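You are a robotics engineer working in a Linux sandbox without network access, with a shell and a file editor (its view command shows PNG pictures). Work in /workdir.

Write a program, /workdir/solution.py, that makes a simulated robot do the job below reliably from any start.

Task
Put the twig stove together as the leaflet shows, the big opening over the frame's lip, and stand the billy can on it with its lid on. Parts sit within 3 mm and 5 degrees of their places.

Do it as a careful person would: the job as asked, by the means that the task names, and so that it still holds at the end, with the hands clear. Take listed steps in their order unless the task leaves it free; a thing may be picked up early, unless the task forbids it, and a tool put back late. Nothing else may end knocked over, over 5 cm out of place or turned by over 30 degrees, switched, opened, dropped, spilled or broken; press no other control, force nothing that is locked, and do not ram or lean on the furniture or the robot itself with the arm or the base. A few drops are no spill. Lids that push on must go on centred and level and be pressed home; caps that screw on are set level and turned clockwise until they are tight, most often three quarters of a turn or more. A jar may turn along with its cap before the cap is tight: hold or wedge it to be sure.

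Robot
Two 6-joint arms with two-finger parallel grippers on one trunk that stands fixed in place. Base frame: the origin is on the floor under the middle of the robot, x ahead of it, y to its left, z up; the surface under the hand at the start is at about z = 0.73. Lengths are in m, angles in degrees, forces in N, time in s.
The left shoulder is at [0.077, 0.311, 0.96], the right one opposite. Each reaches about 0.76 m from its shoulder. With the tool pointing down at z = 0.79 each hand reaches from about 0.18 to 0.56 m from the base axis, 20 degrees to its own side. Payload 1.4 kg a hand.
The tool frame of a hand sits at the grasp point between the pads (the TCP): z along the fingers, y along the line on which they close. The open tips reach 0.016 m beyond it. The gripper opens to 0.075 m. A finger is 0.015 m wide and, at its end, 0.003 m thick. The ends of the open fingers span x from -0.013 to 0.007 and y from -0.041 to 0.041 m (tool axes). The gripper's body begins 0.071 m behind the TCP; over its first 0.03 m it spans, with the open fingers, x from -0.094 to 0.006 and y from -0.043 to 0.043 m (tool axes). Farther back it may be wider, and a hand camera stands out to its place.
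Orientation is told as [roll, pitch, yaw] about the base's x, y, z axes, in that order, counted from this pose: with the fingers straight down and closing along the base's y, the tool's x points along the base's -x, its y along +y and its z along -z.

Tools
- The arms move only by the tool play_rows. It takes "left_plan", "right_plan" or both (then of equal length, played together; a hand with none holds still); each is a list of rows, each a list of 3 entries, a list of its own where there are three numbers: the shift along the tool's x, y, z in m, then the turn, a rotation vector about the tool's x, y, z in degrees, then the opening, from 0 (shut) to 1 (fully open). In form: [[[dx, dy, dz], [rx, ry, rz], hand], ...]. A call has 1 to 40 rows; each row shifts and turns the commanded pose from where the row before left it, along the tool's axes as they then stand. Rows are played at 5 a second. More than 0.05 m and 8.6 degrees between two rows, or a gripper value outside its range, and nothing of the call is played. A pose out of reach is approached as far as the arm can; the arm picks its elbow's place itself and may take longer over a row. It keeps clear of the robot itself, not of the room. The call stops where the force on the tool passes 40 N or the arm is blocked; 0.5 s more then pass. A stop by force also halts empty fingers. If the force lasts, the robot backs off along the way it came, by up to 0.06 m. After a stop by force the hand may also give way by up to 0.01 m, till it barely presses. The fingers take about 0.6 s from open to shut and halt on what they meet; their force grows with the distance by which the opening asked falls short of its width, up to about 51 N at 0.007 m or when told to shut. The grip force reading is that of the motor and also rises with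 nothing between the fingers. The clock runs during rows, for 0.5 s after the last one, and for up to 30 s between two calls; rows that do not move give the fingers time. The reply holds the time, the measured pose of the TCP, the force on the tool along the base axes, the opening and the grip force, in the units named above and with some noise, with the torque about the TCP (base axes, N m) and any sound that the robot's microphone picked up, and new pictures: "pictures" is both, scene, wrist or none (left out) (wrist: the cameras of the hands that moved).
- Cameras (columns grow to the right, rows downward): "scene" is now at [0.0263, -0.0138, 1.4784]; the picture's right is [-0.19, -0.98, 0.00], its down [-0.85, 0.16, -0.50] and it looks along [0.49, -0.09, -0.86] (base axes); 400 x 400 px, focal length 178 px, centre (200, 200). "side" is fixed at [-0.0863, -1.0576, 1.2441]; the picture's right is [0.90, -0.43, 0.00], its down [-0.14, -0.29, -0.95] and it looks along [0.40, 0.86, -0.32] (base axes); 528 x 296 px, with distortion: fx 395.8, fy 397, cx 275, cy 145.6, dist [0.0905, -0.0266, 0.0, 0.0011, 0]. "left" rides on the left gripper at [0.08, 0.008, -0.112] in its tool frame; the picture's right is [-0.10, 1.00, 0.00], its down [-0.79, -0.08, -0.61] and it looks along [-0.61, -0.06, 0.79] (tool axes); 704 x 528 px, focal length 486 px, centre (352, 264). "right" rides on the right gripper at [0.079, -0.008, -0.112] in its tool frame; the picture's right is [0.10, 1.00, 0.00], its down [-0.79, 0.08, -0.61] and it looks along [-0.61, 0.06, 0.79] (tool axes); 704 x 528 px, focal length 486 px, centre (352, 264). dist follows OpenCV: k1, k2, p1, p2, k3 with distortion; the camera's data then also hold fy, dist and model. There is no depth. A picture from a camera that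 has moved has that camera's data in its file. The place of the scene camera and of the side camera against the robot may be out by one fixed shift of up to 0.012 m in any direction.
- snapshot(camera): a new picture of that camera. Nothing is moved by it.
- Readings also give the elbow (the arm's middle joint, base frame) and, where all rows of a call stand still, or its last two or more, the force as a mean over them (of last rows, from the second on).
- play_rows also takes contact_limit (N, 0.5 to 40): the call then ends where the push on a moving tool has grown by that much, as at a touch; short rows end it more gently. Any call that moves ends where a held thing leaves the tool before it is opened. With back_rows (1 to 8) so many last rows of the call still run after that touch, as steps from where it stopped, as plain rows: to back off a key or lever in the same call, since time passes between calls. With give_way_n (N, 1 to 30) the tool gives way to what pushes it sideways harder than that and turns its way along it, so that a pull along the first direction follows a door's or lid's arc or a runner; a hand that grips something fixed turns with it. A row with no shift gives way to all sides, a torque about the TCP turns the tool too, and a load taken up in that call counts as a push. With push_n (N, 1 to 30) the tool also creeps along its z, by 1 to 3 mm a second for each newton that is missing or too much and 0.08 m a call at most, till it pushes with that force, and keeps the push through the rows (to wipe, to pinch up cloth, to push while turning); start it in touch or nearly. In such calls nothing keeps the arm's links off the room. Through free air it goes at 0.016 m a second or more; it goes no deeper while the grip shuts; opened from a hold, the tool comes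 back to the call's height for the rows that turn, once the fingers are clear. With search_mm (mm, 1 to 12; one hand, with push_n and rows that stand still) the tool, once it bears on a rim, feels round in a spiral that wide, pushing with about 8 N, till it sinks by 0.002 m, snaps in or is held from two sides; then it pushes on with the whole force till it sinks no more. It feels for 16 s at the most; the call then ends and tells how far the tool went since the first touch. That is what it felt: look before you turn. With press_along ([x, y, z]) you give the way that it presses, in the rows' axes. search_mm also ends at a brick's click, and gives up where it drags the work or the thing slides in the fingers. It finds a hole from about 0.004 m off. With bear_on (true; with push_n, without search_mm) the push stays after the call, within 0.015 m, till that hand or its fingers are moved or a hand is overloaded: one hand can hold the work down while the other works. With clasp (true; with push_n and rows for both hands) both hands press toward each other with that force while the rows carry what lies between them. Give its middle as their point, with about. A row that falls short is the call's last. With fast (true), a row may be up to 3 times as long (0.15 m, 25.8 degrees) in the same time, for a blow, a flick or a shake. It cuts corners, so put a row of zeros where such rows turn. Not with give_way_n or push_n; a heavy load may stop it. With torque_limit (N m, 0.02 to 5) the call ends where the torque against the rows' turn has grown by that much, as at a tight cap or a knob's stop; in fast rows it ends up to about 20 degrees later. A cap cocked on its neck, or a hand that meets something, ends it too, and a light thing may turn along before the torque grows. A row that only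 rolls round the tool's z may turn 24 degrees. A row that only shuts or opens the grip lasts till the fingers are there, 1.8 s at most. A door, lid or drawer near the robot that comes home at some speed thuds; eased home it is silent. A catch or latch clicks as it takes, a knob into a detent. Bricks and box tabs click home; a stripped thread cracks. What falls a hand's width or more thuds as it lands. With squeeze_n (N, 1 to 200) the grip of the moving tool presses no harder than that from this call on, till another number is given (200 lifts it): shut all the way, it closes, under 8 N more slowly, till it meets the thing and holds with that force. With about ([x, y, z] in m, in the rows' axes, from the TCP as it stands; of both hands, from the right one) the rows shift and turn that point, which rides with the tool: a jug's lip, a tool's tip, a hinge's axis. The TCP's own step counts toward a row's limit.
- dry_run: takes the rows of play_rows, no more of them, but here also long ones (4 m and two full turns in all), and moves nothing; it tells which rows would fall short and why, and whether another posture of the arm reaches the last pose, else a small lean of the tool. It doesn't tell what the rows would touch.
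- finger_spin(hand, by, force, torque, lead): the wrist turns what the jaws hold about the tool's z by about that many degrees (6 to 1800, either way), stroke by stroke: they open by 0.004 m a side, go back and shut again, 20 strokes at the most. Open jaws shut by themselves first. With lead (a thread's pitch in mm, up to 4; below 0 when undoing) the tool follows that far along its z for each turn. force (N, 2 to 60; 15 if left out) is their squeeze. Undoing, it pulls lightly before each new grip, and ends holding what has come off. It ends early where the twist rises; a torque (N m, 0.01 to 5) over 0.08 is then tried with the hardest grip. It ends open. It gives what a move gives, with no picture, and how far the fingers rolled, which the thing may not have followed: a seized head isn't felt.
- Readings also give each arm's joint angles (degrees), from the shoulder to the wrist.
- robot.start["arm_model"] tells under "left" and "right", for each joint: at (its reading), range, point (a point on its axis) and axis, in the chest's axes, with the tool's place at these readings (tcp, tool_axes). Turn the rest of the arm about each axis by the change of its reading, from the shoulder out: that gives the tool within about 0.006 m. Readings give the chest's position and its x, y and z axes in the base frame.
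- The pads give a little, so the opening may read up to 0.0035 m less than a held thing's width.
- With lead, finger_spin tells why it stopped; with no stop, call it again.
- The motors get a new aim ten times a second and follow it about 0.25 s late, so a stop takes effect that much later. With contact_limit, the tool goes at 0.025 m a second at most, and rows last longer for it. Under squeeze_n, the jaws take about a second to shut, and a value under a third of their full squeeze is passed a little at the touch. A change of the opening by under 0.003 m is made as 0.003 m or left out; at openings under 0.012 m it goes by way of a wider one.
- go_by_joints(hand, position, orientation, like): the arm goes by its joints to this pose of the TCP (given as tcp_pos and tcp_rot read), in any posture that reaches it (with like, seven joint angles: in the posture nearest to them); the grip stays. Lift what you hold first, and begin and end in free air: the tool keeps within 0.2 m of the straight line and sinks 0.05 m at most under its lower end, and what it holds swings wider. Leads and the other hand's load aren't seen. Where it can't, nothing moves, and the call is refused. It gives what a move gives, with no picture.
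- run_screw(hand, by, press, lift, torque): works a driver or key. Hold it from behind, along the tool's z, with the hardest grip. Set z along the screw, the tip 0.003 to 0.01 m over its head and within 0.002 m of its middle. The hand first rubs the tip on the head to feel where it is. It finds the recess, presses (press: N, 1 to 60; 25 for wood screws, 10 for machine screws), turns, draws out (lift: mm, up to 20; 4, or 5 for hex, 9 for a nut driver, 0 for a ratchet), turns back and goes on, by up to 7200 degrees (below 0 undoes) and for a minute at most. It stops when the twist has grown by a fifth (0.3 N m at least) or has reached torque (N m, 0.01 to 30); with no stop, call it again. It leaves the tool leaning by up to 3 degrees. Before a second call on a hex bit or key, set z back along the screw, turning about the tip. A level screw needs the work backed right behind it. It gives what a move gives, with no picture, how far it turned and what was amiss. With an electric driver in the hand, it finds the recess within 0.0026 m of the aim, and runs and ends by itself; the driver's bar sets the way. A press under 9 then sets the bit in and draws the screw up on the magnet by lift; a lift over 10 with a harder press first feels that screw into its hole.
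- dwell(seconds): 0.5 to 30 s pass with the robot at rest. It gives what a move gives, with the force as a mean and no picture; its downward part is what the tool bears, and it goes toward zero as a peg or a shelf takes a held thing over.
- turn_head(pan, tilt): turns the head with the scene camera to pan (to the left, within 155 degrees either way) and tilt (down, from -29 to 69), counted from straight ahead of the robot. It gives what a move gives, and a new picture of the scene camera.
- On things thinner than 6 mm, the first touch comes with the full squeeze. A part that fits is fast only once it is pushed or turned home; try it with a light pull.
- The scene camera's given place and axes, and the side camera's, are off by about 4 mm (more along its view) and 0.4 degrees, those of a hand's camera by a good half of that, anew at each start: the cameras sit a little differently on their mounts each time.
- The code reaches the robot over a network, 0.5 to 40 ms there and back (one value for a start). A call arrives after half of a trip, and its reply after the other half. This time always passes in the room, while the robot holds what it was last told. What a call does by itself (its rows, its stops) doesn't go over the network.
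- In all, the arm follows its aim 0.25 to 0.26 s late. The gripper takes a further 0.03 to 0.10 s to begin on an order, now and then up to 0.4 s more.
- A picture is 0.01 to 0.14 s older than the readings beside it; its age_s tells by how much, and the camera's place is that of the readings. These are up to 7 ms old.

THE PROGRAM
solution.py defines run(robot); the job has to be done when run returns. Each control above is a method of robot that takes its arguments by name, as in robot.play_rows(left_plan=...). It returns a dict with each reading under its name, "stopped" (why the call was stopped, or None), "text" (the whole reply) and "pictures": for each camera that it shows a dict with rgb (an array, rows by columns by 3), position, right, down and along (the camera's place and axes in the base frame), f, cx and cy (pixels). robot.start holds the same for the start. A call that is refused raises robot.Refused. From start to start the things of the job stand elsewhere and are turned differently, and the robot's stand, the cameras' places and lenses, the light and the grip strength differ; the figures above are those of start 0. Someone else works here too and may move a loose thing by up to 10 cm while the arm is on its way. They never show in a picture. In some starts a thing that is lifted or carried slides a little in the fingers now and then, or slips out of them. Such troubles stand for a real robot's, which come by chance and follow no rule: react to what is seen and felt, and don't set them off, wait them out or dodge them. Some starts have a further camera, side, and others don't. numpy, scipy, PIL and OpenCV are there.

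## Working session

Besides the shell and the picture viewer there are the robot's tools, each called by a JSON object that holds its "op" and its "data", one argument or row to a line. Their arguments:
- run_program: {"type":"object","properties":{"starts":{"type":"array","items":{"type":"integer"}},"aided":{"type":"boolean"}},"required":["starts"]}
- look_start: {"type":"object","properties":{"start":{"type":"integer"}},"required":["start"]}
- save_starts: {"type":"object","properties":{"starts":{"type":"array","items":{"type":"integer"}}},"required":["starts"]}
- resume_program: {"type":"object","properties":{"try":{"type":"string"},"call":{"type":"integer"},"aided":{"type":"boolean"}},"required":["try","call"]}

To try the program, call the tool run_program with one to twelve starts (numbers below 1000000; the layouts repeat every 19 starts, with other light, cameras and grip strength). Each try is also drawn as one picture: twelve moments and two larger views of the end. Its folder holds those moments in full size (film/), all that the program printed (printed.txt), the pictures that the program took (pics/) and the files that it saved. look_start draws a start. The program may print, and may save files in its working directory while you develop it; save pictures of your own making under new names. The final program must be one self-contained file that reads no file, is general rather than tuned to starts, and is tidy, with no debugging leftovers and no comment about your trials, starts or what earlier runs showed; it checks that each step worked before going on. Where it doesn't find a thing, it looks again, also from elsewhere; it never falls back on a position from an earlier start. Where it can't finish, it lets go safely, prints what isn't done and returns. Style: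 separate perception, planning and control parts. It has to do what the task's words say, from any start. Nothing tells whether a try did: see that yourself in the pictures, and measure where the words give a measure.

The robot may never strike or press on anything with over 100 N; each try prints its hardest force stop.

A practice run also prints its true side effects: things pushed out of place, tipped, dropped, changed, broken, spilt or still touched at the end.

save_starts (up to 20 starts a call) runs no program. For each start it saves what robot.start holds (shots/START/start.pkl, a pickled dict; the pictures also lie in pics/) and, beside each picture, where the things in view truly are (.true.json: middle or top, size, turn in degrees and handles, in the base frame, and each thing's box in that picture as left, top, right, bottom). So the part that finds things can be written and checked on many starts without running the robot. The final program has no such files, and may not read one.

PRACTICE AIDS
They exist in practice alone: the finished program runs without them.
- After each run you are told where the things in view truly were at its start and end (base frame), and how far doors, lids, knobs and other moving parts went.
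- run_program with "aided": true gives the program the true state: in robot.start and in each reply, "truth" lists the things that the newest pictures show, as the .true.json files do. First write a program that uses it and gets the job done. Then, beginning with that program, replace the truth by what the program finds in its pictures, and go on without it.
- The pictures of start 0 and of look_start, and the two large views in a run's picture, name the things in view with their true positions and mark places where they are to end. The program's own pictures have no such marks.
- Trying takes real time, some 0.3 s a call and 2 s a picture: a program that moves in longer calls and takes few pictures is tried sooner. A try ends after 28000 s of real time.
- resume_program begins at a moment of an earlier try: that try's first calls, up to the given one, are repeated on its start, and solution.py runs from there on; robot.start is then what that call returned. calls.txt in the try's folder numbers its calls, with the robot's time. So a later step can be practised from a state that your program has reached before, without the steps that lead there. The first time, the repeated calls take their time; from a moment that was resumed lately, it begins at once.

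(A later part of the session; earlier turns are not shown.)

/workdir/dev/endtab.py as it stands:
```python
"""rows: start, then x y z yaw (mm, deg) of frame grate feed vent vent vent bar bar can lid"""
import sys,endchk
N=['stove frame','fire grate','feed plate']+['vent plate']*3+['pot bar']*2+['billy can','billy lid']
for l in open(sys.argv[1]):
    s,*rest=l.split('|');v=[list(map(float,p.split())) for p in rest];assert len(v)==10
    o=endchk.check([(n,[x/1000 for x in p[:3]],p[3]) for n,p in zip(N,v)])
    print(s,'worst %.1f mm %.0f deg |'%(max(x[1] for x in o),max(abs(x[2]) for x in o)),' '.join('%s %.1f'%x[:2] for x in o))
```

{"op": "run_program", "data": {
  "starts": [164,165,166,167,168,169,170,5021,7342,18455,60218,90417]
}}

```text
start 164: the program ran to its end; ended at 1039 s after 544 calls; force stops 0; side effects: none; picture: runs/041_start164/film.png
truly, at the start (base frame, m): stove frame middle [0.544, -0.051, 0.78], turned -72.0 degrees; fire grate middle [0.354, -0.134, 0.749], turned 152.0 degrees; feed plate middle [0.44, 0.14, 0.786], turned -64.0 degrees; vent plate middle [0.485, 0.162, 0.786], turned -64.0 degrees; vent plate middle [0.531, 0.184, 0.786], turned -64.0 degrees; vent plate middle [0.576, 0.205, 0.786], turned -64.0 degrees; pot bar middle [0.298, 0.09, 0.747], turned -103.0 degrees; pot bar middle [0.338, 0.081, 0.747], turned -103.0 degrees; billy can middle [0.523, -0.274, 0.764], turned -79.0 degrees; billy lid middle [0.37, -0.295, 0.745], turned 128.0 degrees; flower head middle [0.307, 0.475, 0.738], turned -86.0 degrees; flower head middle [0.307, 0.41, 0.738], turned -95.0 degrees; flower head middle [0.37, 0.475, 0.738], turned 93.0 degrees; flower head middle [0.37, 0.41, 0.738], turned -86.0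 degrees; flower head middle [0.433, 0.475, 0.738], turned -95.0 degrees; cell tray middle [0.355, 0.615, 0.739], turned -92.0 degrees
truly, at the end (base frame, m): stove frame middle [0.446, -0.007, 0.78], turned -84.0 degrees; fire grate middle [0.463, -0.005, 0.761], turned 96.0 degrees; feed plate middle [0.412, -0.011, 0.792], turned -84.0 degrees; vent plate middle [0.515, 0.0, 0.792], turned -84.0 degrees; vent plate middle [0.469, -0.057, 0.792], turned 6.0 degrees; vent plate middle [0.458, 0.046, 0.792], turned 6.0 degrees; pot bar middle [0.487, -0.001, 0.843], turned -84.0 degrees; pot bar middle [0.439, -0.007, 0.843], turned -84.0 degrees; billy can middle [0.465, -0.026, 0.892], turned -84.0 degrees; billy lid middle [0.463, -0.005, 0.934], turned -174.0 degrees; flower head middle [0.307, 0.41, 0.738], turned -95.0 degrees; flower head middle [0.307, 0.475, 0.738], turned -86.0 degrees; flower head middle [0.37, 0.475, 0.738], turned 93.0 degrees; drier end middle [0.542, 0.392, 0.828], turned -90.0 degrees; drier end middle [0.542, 0.448, 0.828], turned 90.0 degrees; cell tray middle [0.355, 0.615, 0.739], turned -92.0 degrees
Setback: the right arm was stopped (stopped in row 9 (right hand): the held thing left the tool; the commanded pose is now the measured one).
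Setback: the right arm was stopped (stopped in row 6 (right hand): the held thing left the tool; the commanded pose is now the measured one).
Setback: the right arm was stopped (stopped in row 19 (right hand): the held thing left the tool; the commanded pose is now the measured one).
The stove is built.

start 165: the program ran to its end; ended at 934 s after 489 calls; force stops 0; side effects: none; picture: runs/041_start165/film.png
truly, at the start (base frame, m): stove frame middle [0.519, -0.082, 0.78], turned -97.0 degrees; fire grate middle [0.395, -0.232, 0.749], turned 79.0 degrees; feed plate middle [0.399, 0.199, 0.786], turned -125.0 degrees; vent plate middle [0.44, 0.171, 0.786], turned -125.0 degrees; vent plate middle [0.481, 0.142, 0.786], turned -125.0 degrees; vent plate middle [0.522, 0.114, 0.786], turned -125.0 degrees; pot bar middle [0.353, -0.058, 0.747], turned -84.0 degrees; pot bar middle [0.395, -0.053, 0.747], turned -84.0 degrees; billy can middle [0.571, -0.268, 0.764], turned -1.0 degrees; billy lid middle [0.408, -0.371, 0.745], turned -146.0 degrees; bar rest middle [0.374, -0.056, 0.738], turned -84.0 degrees; flower head middle [0.357, 0.425, 0.738], turned -86.0 degrees; flower head middle [0.357, 0.36, 0.738], turned -95.0 degrees; flower head middle [0.42, 0.425, 0.738], turned 93.0 degrees; flower head middle [0.42, 0.36, 0.738], turned -86.0 degrees; cell tray middle [0.405, 0.565, 0.739], turned -92.0 degrees
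truly, at the end (base frame, m): stove frame middle [0.491, -0.132, 0.78], turned -109.0 degrees; fire grate middle [0.509, -0.138, 0.761], turned 71.0 degrees; feed plate middle [0.459, -0.121, 0.792], turned -109.0 degrees; vent plate middle [0.492, -0.187, 0.792], turned 162.0 degrees; vent plate middle [0.557, -0.154, 0.792], turned -108.0 degrees; vent plate middle [0.524, -0.088, 0.792], turned 162.0 degrees; pot bar middle [0.531, -0.146, 0.843], turned -108.0 degrees; pot bar middle [0.485, -0.131, 0.843], turned -109.0 degrees; billy can middle [0.501, -0.155, 0.892], turned -110.0 degrees; billy lid middle [0.508, -0.136, 0.934], turned -112.0 degrees; flower head middle [0.357, 0.425, 0.738], turned -86.0 degrees; flower head middle [0.357, 0.36, 0.738], turned -95.0 degrees; flower head middle [0.42, 0.425, 0.738], turned 93.0 degrees; flower head middle [0.42, 0.36, 0.738], turned -86.0 degrees; flower head middle [0.483, 0.425, 0.738], turned -95.0 degrees; cell tray middle [0.405, 0.565, 0.739], turned -92.0 degrees
Setback: the pot bar is not seated.
Setback: the right arm was stopped (stopped in row 6 (right hand): the held thing left the tool; the commanded pose is now the measured one).
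The stove is built.

start 166: the program ran to its end; ended at 961 s after 516 calls; force stops 0; side effects: none; picture: runs/041_start166/film.png
truly, at the start (base frame, m): stove frame middle [0.499, -0.038, 0.78], turned -87.0 degrees; fire grate middle [0.324, -0.148, 0.749], turned 137.0 degrees; feed plate middle [0.465, 0.185, 0.786], turned -67.0 degrees; vent plate middle [0.512, 0.204, 0.786], turned -67.0 degrees; vent plate middle [0.558, 0.223, 0.786], turned -67.0 degrees; vent plate middle [0.604, 0.242, 0.786], turned -67.0 degrees; pot bar middle [0.315, 0.027, 0.747], turned -86.0 degrees; pot bar middle [0.357, 0.03, 0.747], turned -86.0 degrees; billy can middle [0.519, -0.189, 0.764], turned -154.0 degrees; billy lid middle [0.342, -0.303, 0.745], turned -123.0 degrees; flower head middle [0.307, 0.475, 0.738], turned -86.0 degrees; flower head middle [0.307, 0.41, 0.738], turned -95.0 degrees; flower head middle [0.37, 0.475, 0.738], turned 93.0 degrees; flower head middle [0.37, 0.41, 0.738], turned -86.0 degrees; flower head middle [0.433, 0.475, 0.738], turned -95.0 degrees; cell tray middle [0.355, 0.615, 0.739], turned -92.0 degrees
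truly, at the end (base frame, m): stove frame middle [0.474, -0.004, 0.78], turned -76.0 degrees; fire grate middle [0.492, -0.001, 0.761], turned 104.0 degrees; feed plate middle [0.44, -0.012, 0.792], turned -76.0 degrees; vent plate middle [0.504, -0.05, 0.792], turned 14.0 degrees; vent plate middle [0.541, 0.012, 0.792], turned -76.0 degrees; vent plate middle [0.479, 0.051, 0.792], turned 14.0 degrees; pot bar middle [0.515, 0.005, 0.843], turned -76.0 degrees; pot bar middle [0.469, -0.006, 0.843], turned -76.0 degrees; billy can middle [0.496, -0.021, 0.892], turned -76.0 degrees; billy lid middle [0.491, 0.0, 0.934], turned -59.0 degrees; flower head middle [0.307, 0.41, 0.738], turned -95.0 degrees; flower head middle [0.307, 0.475, 0.738], turned -86.0 degrees; flower head middle [0.37, 0.41, 0.738], turned -86.0 degrees; flower head middle [0.37, 0.475, 0.738], turned 93.0 degrees; drier end middle [0.542, 0.392, 0.828], turned -90.0 degrees; drier end middle [0.542, 0.448, 0.828], turned 90.0 degrees
Setback: the billy can is not seated.
The stove is built.

start 167: the program ran to its end; ended at 1265 s after 511 calls; force stops 0; side effects: none; picture: runs/041_start167/film.png
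truly, at the start (base frame, m): stove frame middle [0.64, -0.028, 0.78], turned -71.0 degrees; fire grate middle [0.543, -0.188, 0.749], turned -83.0 degrees; feed plate middle [0.409, 0.166, 0.786], turned -73.0 degrees; vent plate middle [0.456, 0.181, 0.786], turned -73.0 degrees; vent plate middle [0.504, 0.195, 0.786], turned -73.0 degrees; vent plate middle [0.552, 0.21, 0.786], turned -73.0 degrees; pot bar middle [0.456, 0.008, 0.747], turned -98.0 degrees; pot bar middle [0.497, 0.003, 0.747], turned -98.0 degrees; billy can middle [0.662, -0.198, 0.764], turned -89.0 degrees; billy lid middle [0.397, -0.282, 0.745], turned 20.0 degrees; flower head middle [0.407, 0.475, 0.738], turned -86.0 degrees; flower head middle [0.407, 0.41, 0.738], turned -95.0 degrees; bar rest middle [0.476, 0.005, 0.738], turned -98.0 degrees; flower head middle [0.47, 0.475, 0.738], turned 93.0 degrees; flower head middle [0.47, 0.41, 0.738], turned -86.0 degrees; cell tray middle [0.455, 0.615, 0.739], turned -92.0 degrees
truly, at the end (base frame, m): stove frame middle [0.473, -0.135, 0.78], turned -33.0 degrees; fire grate middle [0.483, -0.119, 0.761], turned -33.0 degrees; feed plate middle [0.454, -0.163, 0.792], turned -33.0 degrees; vent plate middle [0.526, -0.149, 0.792], turned -123.0 degrees; vent plate middle [0.511, -0.077, 0.792], turned -33.0 degrees; vent plate middle [0.439, -0.091, 0.792], turned -124.0 degrees; pot bar middle [0.469, -0.141, 0.843], turned 147.0 degrees; pot bar middle [0.495, -0.099, 0.843], turned -34.0 degrees; billy can middle [0.499, -0.131, 0.892], turned -34.0 degrees; billy lid middle [0.482, -0.12, 0.934], turned -14.0 degrees; cell tray middle [0.455, 0.615, 0.739], turned -92.0 degrees; plate holder middle [0.482, 0.189, 0.741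], turned -73.0 degrees; drier end middle [0.642, 0.392, 0.828], turned -90.0 degrees; drier end middle [0.642, 0.448, 0.828], turned 90.0 degrees
The stove is built.

start 168: the program ran to its end; ended at 2570 s after 1368 calls; force stops 0; side effects: none; picture: runs/041_start168/film.png
truly, at the start (base frame, m): stove frame middle [0.648, 0.09, 0.78], turned -84.0 degrees; fire grate middle [0.478, -0.074, 0.749], turned -50.0 degrees; feed plate middle [0.446, 0.271, 0.786], turned -83.0 degrees; vent plate middle [0.495, 0.277, 0.786], turned -83.0 degrees; vent plate middle [0.545, 0.283, 0.786], turned -83.0 degrees; vent plate middle [0.595, 0.289, 0.786], turned -83.0 degrees; pot bar middle [0.414, 0.115, 0.747], turned -102.0 degrees; pot bar middle [0.455, 0.106, 0.747], turned -102.0 degrees; billy can middle [0.671, -0.091, 0.764], turned -136.0 degrees; billy lid middle [0.509, -0.219, 0.745], turned 87.0 degrees; flower head middle [0.407, 0.51, 0.738], turned -95.0 degrees; flower head middle [0.407, 0.575, 0.738], turned -86.0 degrees; flower head middle [0.47, 0.51, 0.738], turned -86.0 degrees; flower head middle [0.47, 0.575, 0.738], turned 93.0 degrees; flower head middle [0.533, 0.51, 0.738], turned 93.0 degrees; flower head middle [0.533, 0.575, 0.738], turned -95.0 degrees
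truly, at the end (base frame, m): stove frame middle [0.5, -0.034, 0.78], turned 24.0 degrees; fire grate middle [0.493, -0.018, 0.761], turned -156.0 degrees; feed plate middle [0.514, -0.065, 0.792], turned -156.0 degrees; vent plate middle [0.441, -0.04, 0.792], turned -60.0 degrees; vent plate middle [0.541, 0.003, 0.792], turned -66.0 degrees; vent plate middle [0.472, 0.029, 0.792], turned -156.0 degrees; pot bar middle [0.483, 0.004, 0.846], turned 24.0 degrees; pot bar middle [0.502, -0.04, 0.843], turned 23.0 degrees; billy can middle [0.513, -0.009, 0.893], turned 24.0 degrees; billy lid middle [0.498, -0.018, 0.936], turned 113.0 degrees; plate holder middle [0.516, 0.273, 0.741], turned -76.0 degrees; drier end middle [0.642, 0.492, 0.828], turned -90.0 degrees; bar rest middle [0.432, 0.111, 0.738], turned -102.0 degrees; drier end middle [0.642, 0.548, 0.828], turned 90.0 degrees; cell tray middle [0.455, 0.715, 0.739], turned -92.0 degrees; end holder middle [0.642, 0.52, 0.743], turned -90.0 degrees
Setback: the vent plate does not go in.
Setback: the left arm does not reach that far.
Setback: the pot bar is not seated.
Setback: no arm can take the billy can to its place.
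Setback: the right arm does not reach that far.
Setback: the billy can is not seated.
Setback: the billy can is not seated.
Setback: the pot bar is not seated.
Setback: the pot bar does not go down.
Setback: the pot bar does not go down.
Setback: the billy can is not seated.
The stove is built.

start 169: the program ran to its end; ended at 794 s after 403 calls; force stops 0; side effects: none; picture: runs/041_start169/film.png
truly, at the start (base frame, m): stove frame middle [0.514, -0.027, 0.78], turned 178.0 degrees; fire grate middle [0.347, -0.188, 0.749], turned 27.0 degrees; feed plate middle [0.374, 0.141, 0.786], turned -79.0 degrees; vent plate middle [0.423, 0.151, 0.786], turned -79.0 degrees; vent plate middle [0.472, 0.161, 0.786], turned -79.0 degrees; vent plate middle [0.521, 0.171, 0.786], turned -79.0 degrees; pot bar middle [0.309, -0.035, 0.747], turned -61.0 degrees; pot bar middle [0.346, -0.015, 0.747], turned -61.0 degrees; billy can middle [0.511, -0.207, 0.764], turned 79.0 degrees; billy lid middle [0.327, -0.355, 0.745], turned -79.0 degrees; flower head middle [0.307, 0.425, 0.738], turned -86.0 degrees; flower head middle [0.37, 0.425, 0.738], turned 93.0 degrees; flower head middle [0.307, 0.36, 0.738], turned -95.0 degrees; bar rest middle [0.327, -0.025, 0.738], turned -61.0 degrees; cell tray middle [0.355, 0.565, 0.739], turned -92.0 degrees; flower head middle [0.37, 0.36, 0.738], turned -86.0 degrees
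truly, at the end (base frame, m): stove frame middle [0.468, -0.01, 0.78], turned 166.0 degrees; fire grate middle [0.463, -0.028, 0.761], turned 166.0 degrees; feed plate middle [0.477, 0.023, 0.792], turned -14.0 degrees; vent plate middle [0.514, -0.04, 0.792], turned -104.0 degrees; vent plate middle [0.451, -0.078, 0.792], turned -14.0 degrees; vent plate middle [0.413, -0.015, 0.792], turned -104.0 degrees; pot bar middle [0.471, -0.004, 0.843], turned -14.0 degrees; pot bar middle [0.459, -0.051, 0.843], turned -14.0 degrees; billy can middle [0.443, -0.022, 0.892], turned 166.0 degrees; billy lid middle [0.463, -0.027, 0.934], turned -32.0 degrees; flower head middle [0.307, 0.425, 0.738], turned -86.0 degrees; flower head middle [0.307, 0.36, 0.738], turned -95.0 degrees; flower head middle [0.37, 0.425, 0.738], turned 93.0 degrees; flower head middle [0.37, 0.36, 0.738], turned -86.0 degrees; flower head middle [0.433, 0.36, 0.738], turned 93.0 degrees; cell tray middle [0.355, 0.565, 0.739], turned -92.0 degrees
Setback: the frame is not where it was.
The stove is built.

start 170: the program ran to its end; ended at 881 s after 455 calls; force stops 0; side effects: none; picture: runs/041_start170/film.png
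truly, at the start (base frame, m): stove frame middle [0.579, 0.037, 0.78], turned 63.0 degrees; fire grate middle [0.393, -0.081, 0.749], turned -100.0 degrees; feed plate middle [0.455, 0.227, 0.786], turned -67.0 degrees; vent plate middle [0.501, 0.247, 0.786], turned -67.0 degrees; vent plate middle [0.547, 0.267, 0.786], turned -67.0 degrees; vent plate middle [0.593, 0.287, 0.786], turned -67.0 degrees; pot bar middle [0.359, 0.076, 0.747], turned -86.0 degrees; pot bar middle [0.401, 0.078, 0.747], turned -86.0 degrees; billy can middle [0.538, -0.236, 0.764], turned 87.0 degrees; billy lid middle [0.395, -0.232, 0.745], turned -56.0 degrees; flower head middle [0.357, 0.46, 0.738], turned -95.0 degrees; flower head middle [0.357, 0.525, 0.738], turned -86.0 degrees; bar rest middle [0.38, 0.077, 0.738], turned -86.0 degrees; flower head middle [0.42, 0.46, 0.738], turned -86.0 degrees; flower head middle [0.42, 0.525, 0.738], turned 93.0 degrees; flower head middle [0.483, 0.46, 0.738], turned 93.0 degrees
truly, at the end (base frame, m): stove frame middle [0.525, 0.035, 0.78], turned 99.0 degrees; fire grate middle [0.508, 0.033, 0.761], turned -81.0 degrees; feed plate middle [0.559, 0.041, 0.792], turned -81.0 degrees; vent plate middle [0.499, 0.084, 0.792], turned 9.0 degrees; vent plate middle [0.515, -0.019, 0.792], turned 9.0 degrees; vent plate middle [0.456, 0.025, 0.792], turned -81.0 degrees; pot bar middle [0.483, 0.03, 0.843], turned -81.0 degrees; pot bar middle [0.531, 0.034, 0.843], turned -81.0 degrees; billy can middle [0.503, 0.052, 0.892], turned 100.0 degrees; billy lid middle [0.505, 0.032, 0.934], turned 26.0 degrees; flower head middle [0.357, 0.46, 0.738], turned -95.0 degrees; flower head middle [0.42, 0.46, 0.738], turned -86.0 degrees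; flower head middle [0.42, 0.525, 0.738], turned 93.0 degrees; drier end middle [0.592, 0.442, 0.828], turned -90.0 degrees; drier end middle [0.592, 0.498, 0.828], turned 90.0 degrees; cell tray middle [0.405, 0.665, 0.739], turned -92.0 degrees
The stove is built.

start 5021: the program ran to its end; ended at 1333 s after 667 calls; force stops 0; side effects: none; picture: runs/041_start5021/film.png
truly, at the start (base frame, m): stove frame middle [0.578, -0.038, 0.78], turned 129.0 degrees; fire grate middle [0.401, -0.109, 0.749], turned -88.0 degrees; feed plate middle [0.481, 0.231, 0.786], turned -80.0 degrees; vent plate middle [0.53, 0.24, 0.786], turned -80.0 degrees; vent plate middle [0.579, 0.249, 0.786], turned -80.0 degrees; vent plate middle [0.629, 0.258, 0.786], turned -80.0 degrees; pot bar middle [0.349, 0.046, 0.747], turned -96.0 degrees; pot bar middle [0.391, 0.042, 0.747], turned -96.0 degrees; billy can middle [0.554, -0.241, 0.764], turned -106.0 degrees; billy lid middle [0.406, -0.257, 0.745], turned 93.0 degrees; flower head middle [0.357, 0.46, 0.738], turned -95.0 degrees; flower head middle [0.357, 0.525, 0.738], turned -86.0 degrees; flower head middle [0.42, 0.46, 0.738], turned -86.0 degrees; flower head middle [0.42, 0.525, 0.738], turned 93.0 degrees; bar rest middle [0.37, 0.044, 0.738], turned -96.0 degrees; flower head middle [0.483, 0.46, 0.738], turned 93.0 degrees
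truly, at the end (base frame, m): stove frame middle [0.511, 0.04, 0.78], turned 104.0 degrees; fire grate middle [0.495, 0.036, 0.761], turned -76.0 degrees; feed plate middle [0.544, 0.049, 0.792], turned -76.0 degrees; vent plate middle [0.506, -0.015, 0.792], turned 14.0 degrees; vent plate middle [0.481, 0.086, 0.792], turned 14.0 degrees; vent plate middle [0.444, 0.023, 0.792], turned -76.0 degrees; pot bar middle [0.516, 0.042, 0.843], turned -76.0 degrees; pot bar middle [0.471, 0.03, 0.843], turned -76.0 degrees; billy can middle [0.488, 0.056, 0.892], turned 105.0 degrees; billy lid middle [0.494, 0.037, 0.934], turned 117.0 degrees; flower head middle [0.357, 0.46, 0.738], turned -95.0 degrees; flower head middle [0.357, 0.525, 0.738], turned -86.0 degrees; flower head middle [0.42, 0.46, 0.738], turned -86.0 degrees; flower head middle [0.42, 0.525, 0.738], turned 93.0 degrees; flower head middle [0.483, 0.46, 0.738], turned 93.0 degrees; flower head middle [0.483, 0.525, 0.738], turned -95.0 degrees
The stove is built.

start 7342: the program ran to its end; ended at 860 s after 448 calls; force stops 0; side effects: none; picture: runs/041_start7342/film.png
truly, at the start (base frame, m): stove frame middle [0.493, 0.111, 0.78], turned -88.0 degrees; fire grate middle [0.361, -0.056, 0.749], turned -21.0 degrees; feed plate middle [0.371, 0.32, 0.786], turned -101.0 degrees; vent plate middle [0.421, 0.311, 0.786], turned -101.0 degrees; vent plate middle [0.47, 0.302, 0.786], turned -101.0 degrees; vent plate middle [0.519, 0.292, 0.786], turned -101.0 degrees; pot bar middle [0.323, 0.147, 0.747], turned -107.0 degrees; pot bar middle [0.363, 0.134, 0.747], turned -107.0 degrees; billy can middle [0.496, -0.14, 0.764], turned 80.0 degrees; billy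 lid middle [0.359, -0.212, 0.745], turned 77.0 degrees; plate holder middle [0.447, 0.306, 0.741], turned -101.0 degrees; bar rest middle [0.343, 0.14, 0.738], turned -107.0 degrees; flower head middle [0.307, 0.51, 0.738], turned -95.0 degrees; flower head middle [0.37, 0.51, 0.738], turned -86.0 degrees; drier end middle [0.542, 0.492, 0.828], turned -90.0 degrees; flower head middle [0.433, 0.51, 0.738], turned 93.0 degrees
truly, at the end (base frame, m): stove frame middle [0.494, 0.111, 0.78], turned -88.0 degrees; fire grate middle [0.513, 0.112, 0.761], turned 92.0 degrees; feed plate middle [0.46, 0.109, 0.792], turned 92.0 degrees; vent plate middle [0.514, 0.059, 0.792], turned -178.0 degrees; vent plate middle [0.564, 0.113, 0.792], turned 92.0 degrees; vent plate middle [0.51, 0.163, 0.792], turned 2.0 degrees; pot bar middle [0.536, 0.113, 0.843], turned -88.0 degrees; pot bar middle [0.488, 0.111, 0.843], turned -88.0 degrees; billy can middle [0.512, 0.091, 0.892], turned -88.0 degrees; billy lid middle [0.511, 0.11, 0.934], turned 48.0 degrees; flower head middle [0.307, 0.51, 0.738], turned -95.0 degrees; flower head middle [0.37, 0.51, 0.738], turned -86.0 degrees; flower head middle [0.307, 0.575, 0.738], turned -86.0 degrees; flower head middle [0.37, 0.575, 0.738], turned 93.0 degrees; flower head middle [0.433, 0.51, 0.738], turned 93.0 degrees; drier end middle [0.542, 0.492, 0.828], turned -90.0 degrees
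Setback: the left arm does not reach that far.
The stove is built.

start 18455: the program ran to its end; ended at 886 s after 457 calls; force stops 0; side effects: none; picture: runs/041_start18455/film.png
truly, at the start (base frame, m): stove frame middle [0.532, -0.053, 0.78], turned -80.0 degrees; fire grate middle [0.375, -0.254, 0.749], turned 66.0 degrees; feed plate middle [0.474, 0.194, 0.786], turned -128.0 degrees; vent plate middle [0.513, 0.163, 0.786], turned -128.0 degrees; vent plate middle [0.552, 0.132, 0.786], turned -128.0 degrees; vent plate middle [0.592, 0.102, 0.786], turned -128.0 degrees; pot bar middle [0.354, -0.079, 0.747], turned -79.0 degrees; pot bar middle [0.395, -0.071, 0.747], turned -79.0 degrees; billy can middle [0.511, -0.249, 0.764], turned -91.0 degrees; billy lid middle [0.479, -0.394, 0.745], turned 77.0 degrees; bar rest middle [0.374, -0.075, 0.738], turned -79.0 degrees; flower head middle [0.307, 0.425, 0.738], turned -86.0 degrees; flower head middle [0.307, 0.36, 0.738], turned -95.0 degrees; flower head middle [0.37, 0.425, 0.738], turned 93.0 degrees; flower head middle [0.37, 0.36, 0.738], turned -86.0 degrees; cell tray middle [0.355, 0.565, 0.739], turned -92.0 degrees
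truly, at the end (base frame, m): stove frame middle [0.501, -0.028, 0.78], turned -132.0 degrees; fire grate middle [0.513, -0.039, 0.761], turned 49.0 degrees; feed plate middle [0.475, -0.006, 0.792], turned -132.0 degrees; vent plate middle [0.48, -0.079, 0.792], turned 138.0 degrees; vent plate middle [0.553, -0.075, 0.792], turned -132.0 degrees; vent plate middle [0.548, -0.001, 0.792], turned 139.0 degrees; pot bar middle [0.532, -0.056, 0.843], turned -131.0 degrees; pot bar middle [0.495, -0.025, 0.843], turned -131.0 degrees; billy can middle [0.501, -0.056, 0.892], turned -132.0 degrees; billy lid middle [0.514, -0.042, 0.934], turned 68.0 degrees; flower head middle [0.307, 0.425, 0.738], turned -86.0 degrees; flower head middle [0.307, 0.36, 0.738], turned -95.0 degrees; flower head middle [0.37, 0.425, 0.738], turned 93.0 degrees; flower head middle [0.37, 0.36, 0.738], turned -86.0 degrees; flower head middle [0.433, 0.425, 0.738], turned -95.0 degrees; flower head middle [0.433, 0.36, 0.738], turned 93.0 degrees
The stove is built.

start 60218: the program ran to its end; ended at 1423 s after 574 calls; force stops 0; side effects: none; picture: runs/041_start60218/film.png
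truly, at the start (base frame, m): stove frame middle [0.528, 0.004, 0.78], turned -146.0 degrees; fire grate middle [0.431, -0.194, 0.749], turned -66.0 degrees; feed plate middle [0.425, 0.195, 0.786], turned -87.0 degrees; vent plate middle [0.475, 0.198, 0.786], turned -87.0 degrees; vent plate middle [0.525, 0.2, 0.786], turned -87.0 degrees; vent plate middle [0.575, 0.203, 0.786], turned -87.0 degrees; pot bar middle [0.305, 0.003, 0.747], turned -79.0 degrees; pot bar middle [0.346, 0.012, 0.747], turned -79.0 degrees; billy can middle [0.589, -0.193, 0.764], turned 174.0 degrees; billy lid middle [0.44, -0.324, 0.745], turned 5.0 degrees; bar rest middle [0.325, 0.008, 0.738], turned -79.0 degrees; flower head middle [0.307, 0.475, 0.738], turned -86.0 degrees; flower head middle [0.307, 0.41, 0.738], turned -95.0 degrees; flower head middle [0.37, 0.475, 0.738], turned 93.0 degrees; flower head middle [0.37, 0.41, 0.738], turned -86.0 degrees; cell tray middle [0.355, 0.615, 0.739], turned -92.0 degrees
truly, at the end (base frame, m): stove frame middle [0.507, 0.012, 0.78], turned -124.0 degrees; fire grate middle [0.521, 0.003, 0.761], turned -124.0 degrees; feed plate middle [0.479, 0.032, 0.792], turned -124.0 degrees; vent plate middle [0.565, -0.027, 0.792], turned -124.0 degrees; vent plate middle [0.493, -0.041, 0.792], turned 146.0 degrees; vent plate middle [0.551, 0.045, 0.792], turned -34.0 degrees; pot bar middle [0.542, -0.01, 0.843], turned -124.0 degrees; pot bar middle [0.503, 0.017, 0.843], turned -124.0 degrees; billy can middle [0.509, -0.014, 0.892], turned -125.0 degrees; billy lid middle [0.52, 0.003, 0.934], turned 59.0 degrees; flower head middle [0.307, 0.41, 0.738], turned -95.0 degrees; flower head middle [0.307, 0.475, 0.738],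 turned -86.0 degrees; flower head middle [0.37, 0.41, 0.738], turned -86.0 degrees; flower head middle [0.37, 0.475, 0.738], turned 93.0 degrees; flower head middle [0.433, 0.41, 0.738], turned 93.0 degrees; flower head middle [0.433, 0.475, 0.738], turned -95.0 degrees
Setback: the left arm was stopped (stopped in row 9 (left hand): the held thing left the tool; the commanded pose is now the measured one).
Setback: the vent plate is nowhere to be seen.
Setback: the vent plate is nowhere to be seen.
Setback: the vent plate is nowhere to be seen.
Setback: the vent plate is nowhere to be seen.
Setback: the fingers did not get round the vent plate.
The stove is built.

start 90417: the program ran to its end; ended at 1164 s after 526 calls; force stops 0; side effects: none; picture: runs/041_start90417/film.png
truly, at the start (base frame, m): stove frame middle [0.64, -0.028, 0.78], turned -71.0 degrees; fire grate middle [0.543, -0.188, 0.749], turned -83.0 degrees; feed plate middle [0.409, 0.166, 0.786], turned -73.0 degrees; vent plate middle [0.456, 0.181, 0.786], turned -73.0 degrees; vent plate middle [0.504, 0.195, 0.786], turned -73.0 degrees; vent plate middle [0.552, 0.21, 0.786], turned -73.0 degrees; pot bar middle [0.456, 0.008, 0.747], turned -98.0 degrees; pot bar middle [0.497, 0.003, 0.747], turned -98.0 degrees; billy can middle [0.662, -0.198, 0.764], turned -89.0 degrees; billy lid middle [0.397, -0.282, 0.745], turned 20.0 degrees; bar rest middle [0.476, 0.005, 0.738], turned -98.0 degrees; flower head middle [0.407, 0.475, 0.738], turned -86.0 degrees; flower head middle [0.407, 0.41, 0.738], turned -95.0 degrees; flower head middle [0.47, 0.475, 0.738], turned 93.0 degrees; flower head middle [0.47, 0.41, 0.738], turned -86.0 degrees; cell tray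 middle [0.455, 0.615, 0.739], turned -92.0 degrees
truly, at the end (base frame, m): stove frame middle [0.427, -0.132, 0.78], turned -83.0 degrees; fire grate middle [0.445, -0.13, 0.761], turned -82.0 degrees; feed plate middle [0.394, -0.136, 0.792], turned -83.0 degrees; vent plate middle [0.452, -0.181, 0.792], turned -172.0 degrees; vent plate middle [0.497, -0.123, 0.792], turned -83.0 degrees; vent plate middle [0.438, -0.078, 0.792], turned 7.0 degrees; pot bar middle [0.421, -0.133, 0.843], turned -82.0 degrees; pot bar middle [0.469, -0.128, 0.843], turned -82.0 degrees; billy can middle [0.448, -0.151, 0.892], turned -83.0 degrees; billy lid middle [0.445, -0.13, 0.934], turned -1.0 degrees; flower head middle [0.407, 0.41, 0.738], turned -95.0 degrees; flower head middle [0.407, 0.475, 0.738], turned -86.0 degrees; flower head middle [0.47, 0.41, 0.738], turned -86.0 degrees; flower head middle [0.47, 0.475, 0.738], turned 93.0 degrees; flower head middle [0.533, 0.41, 0.738], turned 93.0 degrees; flower head middle [0.533, 0.475, 0.738], turned -95.0 degrees
Setback: the grate is not where it was.
Setback: the pot bar is not seated.
Setback: the right arm was stopped (stopped in row 6 (right hand): the held thing left the tool; the commanded pose is now the measured one).
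The stove is built.
```

```bash
cd /workdir; md5sum solution.py; cat > dev/end041.txt <<'E'
164|446 -7 780 -84|463 -5 761 96|412 -11 792 -84|515 0 792 -84|469 -57 792 6|458 46 792 6|487 -1 843 -84|439 -7 843 -84|465 -26 892 -84|463 -5 934 -174
165|491 -132 780 -109|509 -138 761 71|459 -121 792 -109|492 -187 792 162|557 -154 792 -108|524 -88 792 162|531 -146 843 -108|485 -131 843 -109|501 -155 892 -110|508 -136 934 -112
166|474 -4 780 -76|492 -1 761 104|440 -12 792 -76|504 -50 792 14|541 12 792 -76|479 51 792 14|515 5 843 -76|469 -6 843 -76|496 -21 892 -76|491 0 934 -59
167|473 -135 780 -33|483 -119 761 -33|454 -163 792 -33|526 -149 792 -123|511 -77 792 -33|439 -91 792 -124|469 -141 843 147|495 -99 843 -34|499 -131 892 -34|482 -120 934 -14
168|500 -34 780 24|493 -18 761 -156|514 -65 792 -156|441 -40 792 -60|541 3 792 -66|472 29 792 -156|483 4 846 24|502 -40 843 23|513 -9 893 24|498 -18 936 113
169|468 -10 780 166|463 -28 761 166|477 23 792 -14|514 -40 792 -104|451 -78 792 -14|413 -15 792 -104|471 -4 843 -14|459 -51 843 -14|443 -22 892 166|463 -27 934 -32
170|525 35 780 99|508 33 761 -81|559 41 792 -81|499 84 792 9|515 -19 792 9|456 25 792 -81|483 30 843 -81|531 34 843 -81|503 52 892 100|505 32 934 26
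5021|511 40 780 104|495 36 761 -76|544 49 792 -76|506 -15 792 14|481 86 792 14|444 23 792 -76|516 42 843 -76|471 30 843 -76|488 56 892 105|494 37 934 117
7342|494 111 780 -88|513 112 761 92|460 109 792 92|514 59 792 -178|564 113 792 92|510 163 792 2|536 113 843 -88|488 111 843 -88|512 91 892 -88|511 110 934 48
18455|501 -28 780 -132|513 -39 761 49|475 -6 792 -132|480 -79 792 138|553 -75 792 -132|548 -1 792 139|532 -56 843 -131|495 -25 843 -131|501 -56 892 -132|514 -42 934 68
60218|507 12 780 -124|521 3 761 -124|479 32 792 -124|565 -27 792 -124|493 -41 792 146|551 45 792 -34|542 -10 843 -124|503 17 843 -124|509 -14 892 -125|520 3 934 59
90417|427 -132 780 -83|445 -130 761 -82|394 -136 792 -83|452 -181 792 -172|497 -123 792 -83|438 -78 792 7|421 -133 843 -82|469 -128 843 -82|448 -151 892 -83|445 -130 934 -1
E
cd dev; python endtab.py end041.txt; cat endchk.py; cd ..; ls runs/041_start168; cat runs/041_start168/printed.txt; ls src; cat build.sh
```

```text
db06d699257c9ff96d9ebec8a7539f04  solution.py
164 worst 1.8 mm 0 deg | grate 0.9 feed 0.5 vent 0.7 vent 0.4 vent 0.8 bar 1.8 bar 1.2 can 1.2 lid 0.6
165 worst 2.1 mm 1 deg | grate 1.0 feed 0.2 vent 0.9 vent 0.8 vent 1.2 bar 0.4 bar 1.0 can 2.1 lid 0.3
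166 worst 1.5 mm 0 deg | grate 1.5 feed 1.0 vent 0.1 vent 1.3 vent 0.2 bar 1.2 bar 1.0 can 1.5 lid 1.1
167 worst 1.2 mm 1 deg | grate 0.9 feed 0.7 vent 0.9 vent 0.7 vent 0.6 bar 1.2 bar 1.2 can 0.9 lid 0.5
168 worst 4.4 mm 6 deg | grate 0.6 feed 0.2 vent 4.4 vent 1.0 vent 1.1 bar 3.0 bar 0.7 can 1.9 lid 3.9
169 worst 1.6 mm 0 deg | grate 0.9 feed 0.8 vent 0.1 vent 0.1 vent 0.2 bar 1.6 bar 1.2 can 0.9 lid 0.1
170 worst 1.9 mm 1 deg | grate 1.1 feed 0.8 vent 0.5 vent 0.4 vent 1.0 bar 1.7 bar 1.9 can 0.8 lid 1.6
5021 worst 1.5 mm 1 deg | grate 1.5 feed 0.8 vent 0.2 vent 0.1 vent 0.9 bar 1.0 bar 0.8 can 0.6 lid 1.1
7342 worst 1.5 mm 0 deg | grate 1.1 feed 0.8 vent 0.7 vent 0.4 vent 0.6 bar 0.5 bar 0.2 can 0.7 lid 1.5
18455 worst 1.8 mm 1 deg | grate 1.7 feed 1.0 vent 0.5 vent 0.2 vent 1.2 bar 0.2 bar 1.8 can 0.8 lid 1.4
60218 worst 1.9 mm 1 deg | grate 1.4 feed 1.0 vent 0.1 vent 0.2 vent 0.0 bar 1.5 bar 1.9 can 1.4 lid 0.8
90417 worst 1.2 mm 1 deg | grate 0.3 feed 0.8 vent 0.9 vent 0.7 vent 0.6 bar 0.3 bar 1.2 can 1.1 lid 0.8
"""End poses from the 'truly, at the end' lines (stdin or a file): worst offset per part in mm, and turn."""
import re,sys,numpy as np
def R(a): a=np.radians(a);return np.array([[np.cos(a),-np.sin(a),0],[np.sin(a),np.cos(a),0],[0,0,1]])
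def check(items):
    g=lambda n:[(np.array(c)*1000,y) for m,c,y in items if m==n]
    (fc,fy),=g('stove frame');O=fc-R(fy)@[0,-18,50];loc=lambda c:R(fy).T@(c-O);out=[]
    def one(name,n,seats,per):
        for c,y in g(n):
            l=loc(c);s,a=min(seats,key=lambda s:np.linalg.norm(l-s[0]));out.append((name,np.linalg.norm(l-s),(y-fy-a+per/2)%per-per/2))
    one('grate','fire grate',[((0,0,30.8),0)],180);one('feed','feed plate',[((0,-52,62),0)],180)
    one('vent','vent plate',[((52,0,62),90),((0,52,62),0),((-52,0,62),90)],180);one('bar','pot bar',[((0,24,113),0),((0,-24,113),0)],180)
    (cc,cy),=g('billy can');C=cc-R(cy)@[20.5,0,34];out.append(('can',np.linalg.norm(loc(C)-(0,0,128)),(cy-fy+180)%360-180))
    (lc,_),=g('billy lid');out.append(('lid',np.linalg.norm(lc-C-(0,0,76)),0))
    return out
def parse(l): return [(m.strip(),eval(c),float(y)) for m,c,y in re.findall(r'([a-z ]+?) middle (\[.*?\]), turned (-?[\d.]+)',l)]
if __name__=='__main__':
    for l in open(sys.argv[1]):
        if l.strip():
            o=check(parse(l));print(l.split()[0],len(o),'parts, worst %.1f mm %.0f deg |'%(max(x[1] for x in o),max(abs(x[2]) for x in o)),' '.join('%s %.1f'%x[:2] for x in o))
calls.txt
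film
film.png
pics
printed.txt
solution.py
Setback: the vent plate does not go in.
Setback: the left arm does not reach that far.
Setback: the pot bar is not seated.
Setback: no arm can take the billy can to its place.
Setback: the right arm does not reach that far.
Setback: the billy can is not seated.
Setback: the billy can is not seated.
Setback: the pot bar is not seated.
Setback: the pot bar does not go down.
Setback: the pot bar does not go down.
Setback: the billy can is not seated.
The stove is built.
01_geometry.py
02_kinematics.py
03_shapes.py
04_vision.py
05_survey.py
06_world.py
06x_fallen.py
07_plan.py
07x_rescue.py
08_control.py
09_job.py
#!/bin/sh
cd /workdir; cat src/0*.py > solution.py; [ "$1" = final ] || cat dev/hook.py >> solution.py; [ "$1" = drop ] && cat dev/hook2.py >> solution.py; python3 -c "import ast;ast.parse(open('solution.py').read())"
```

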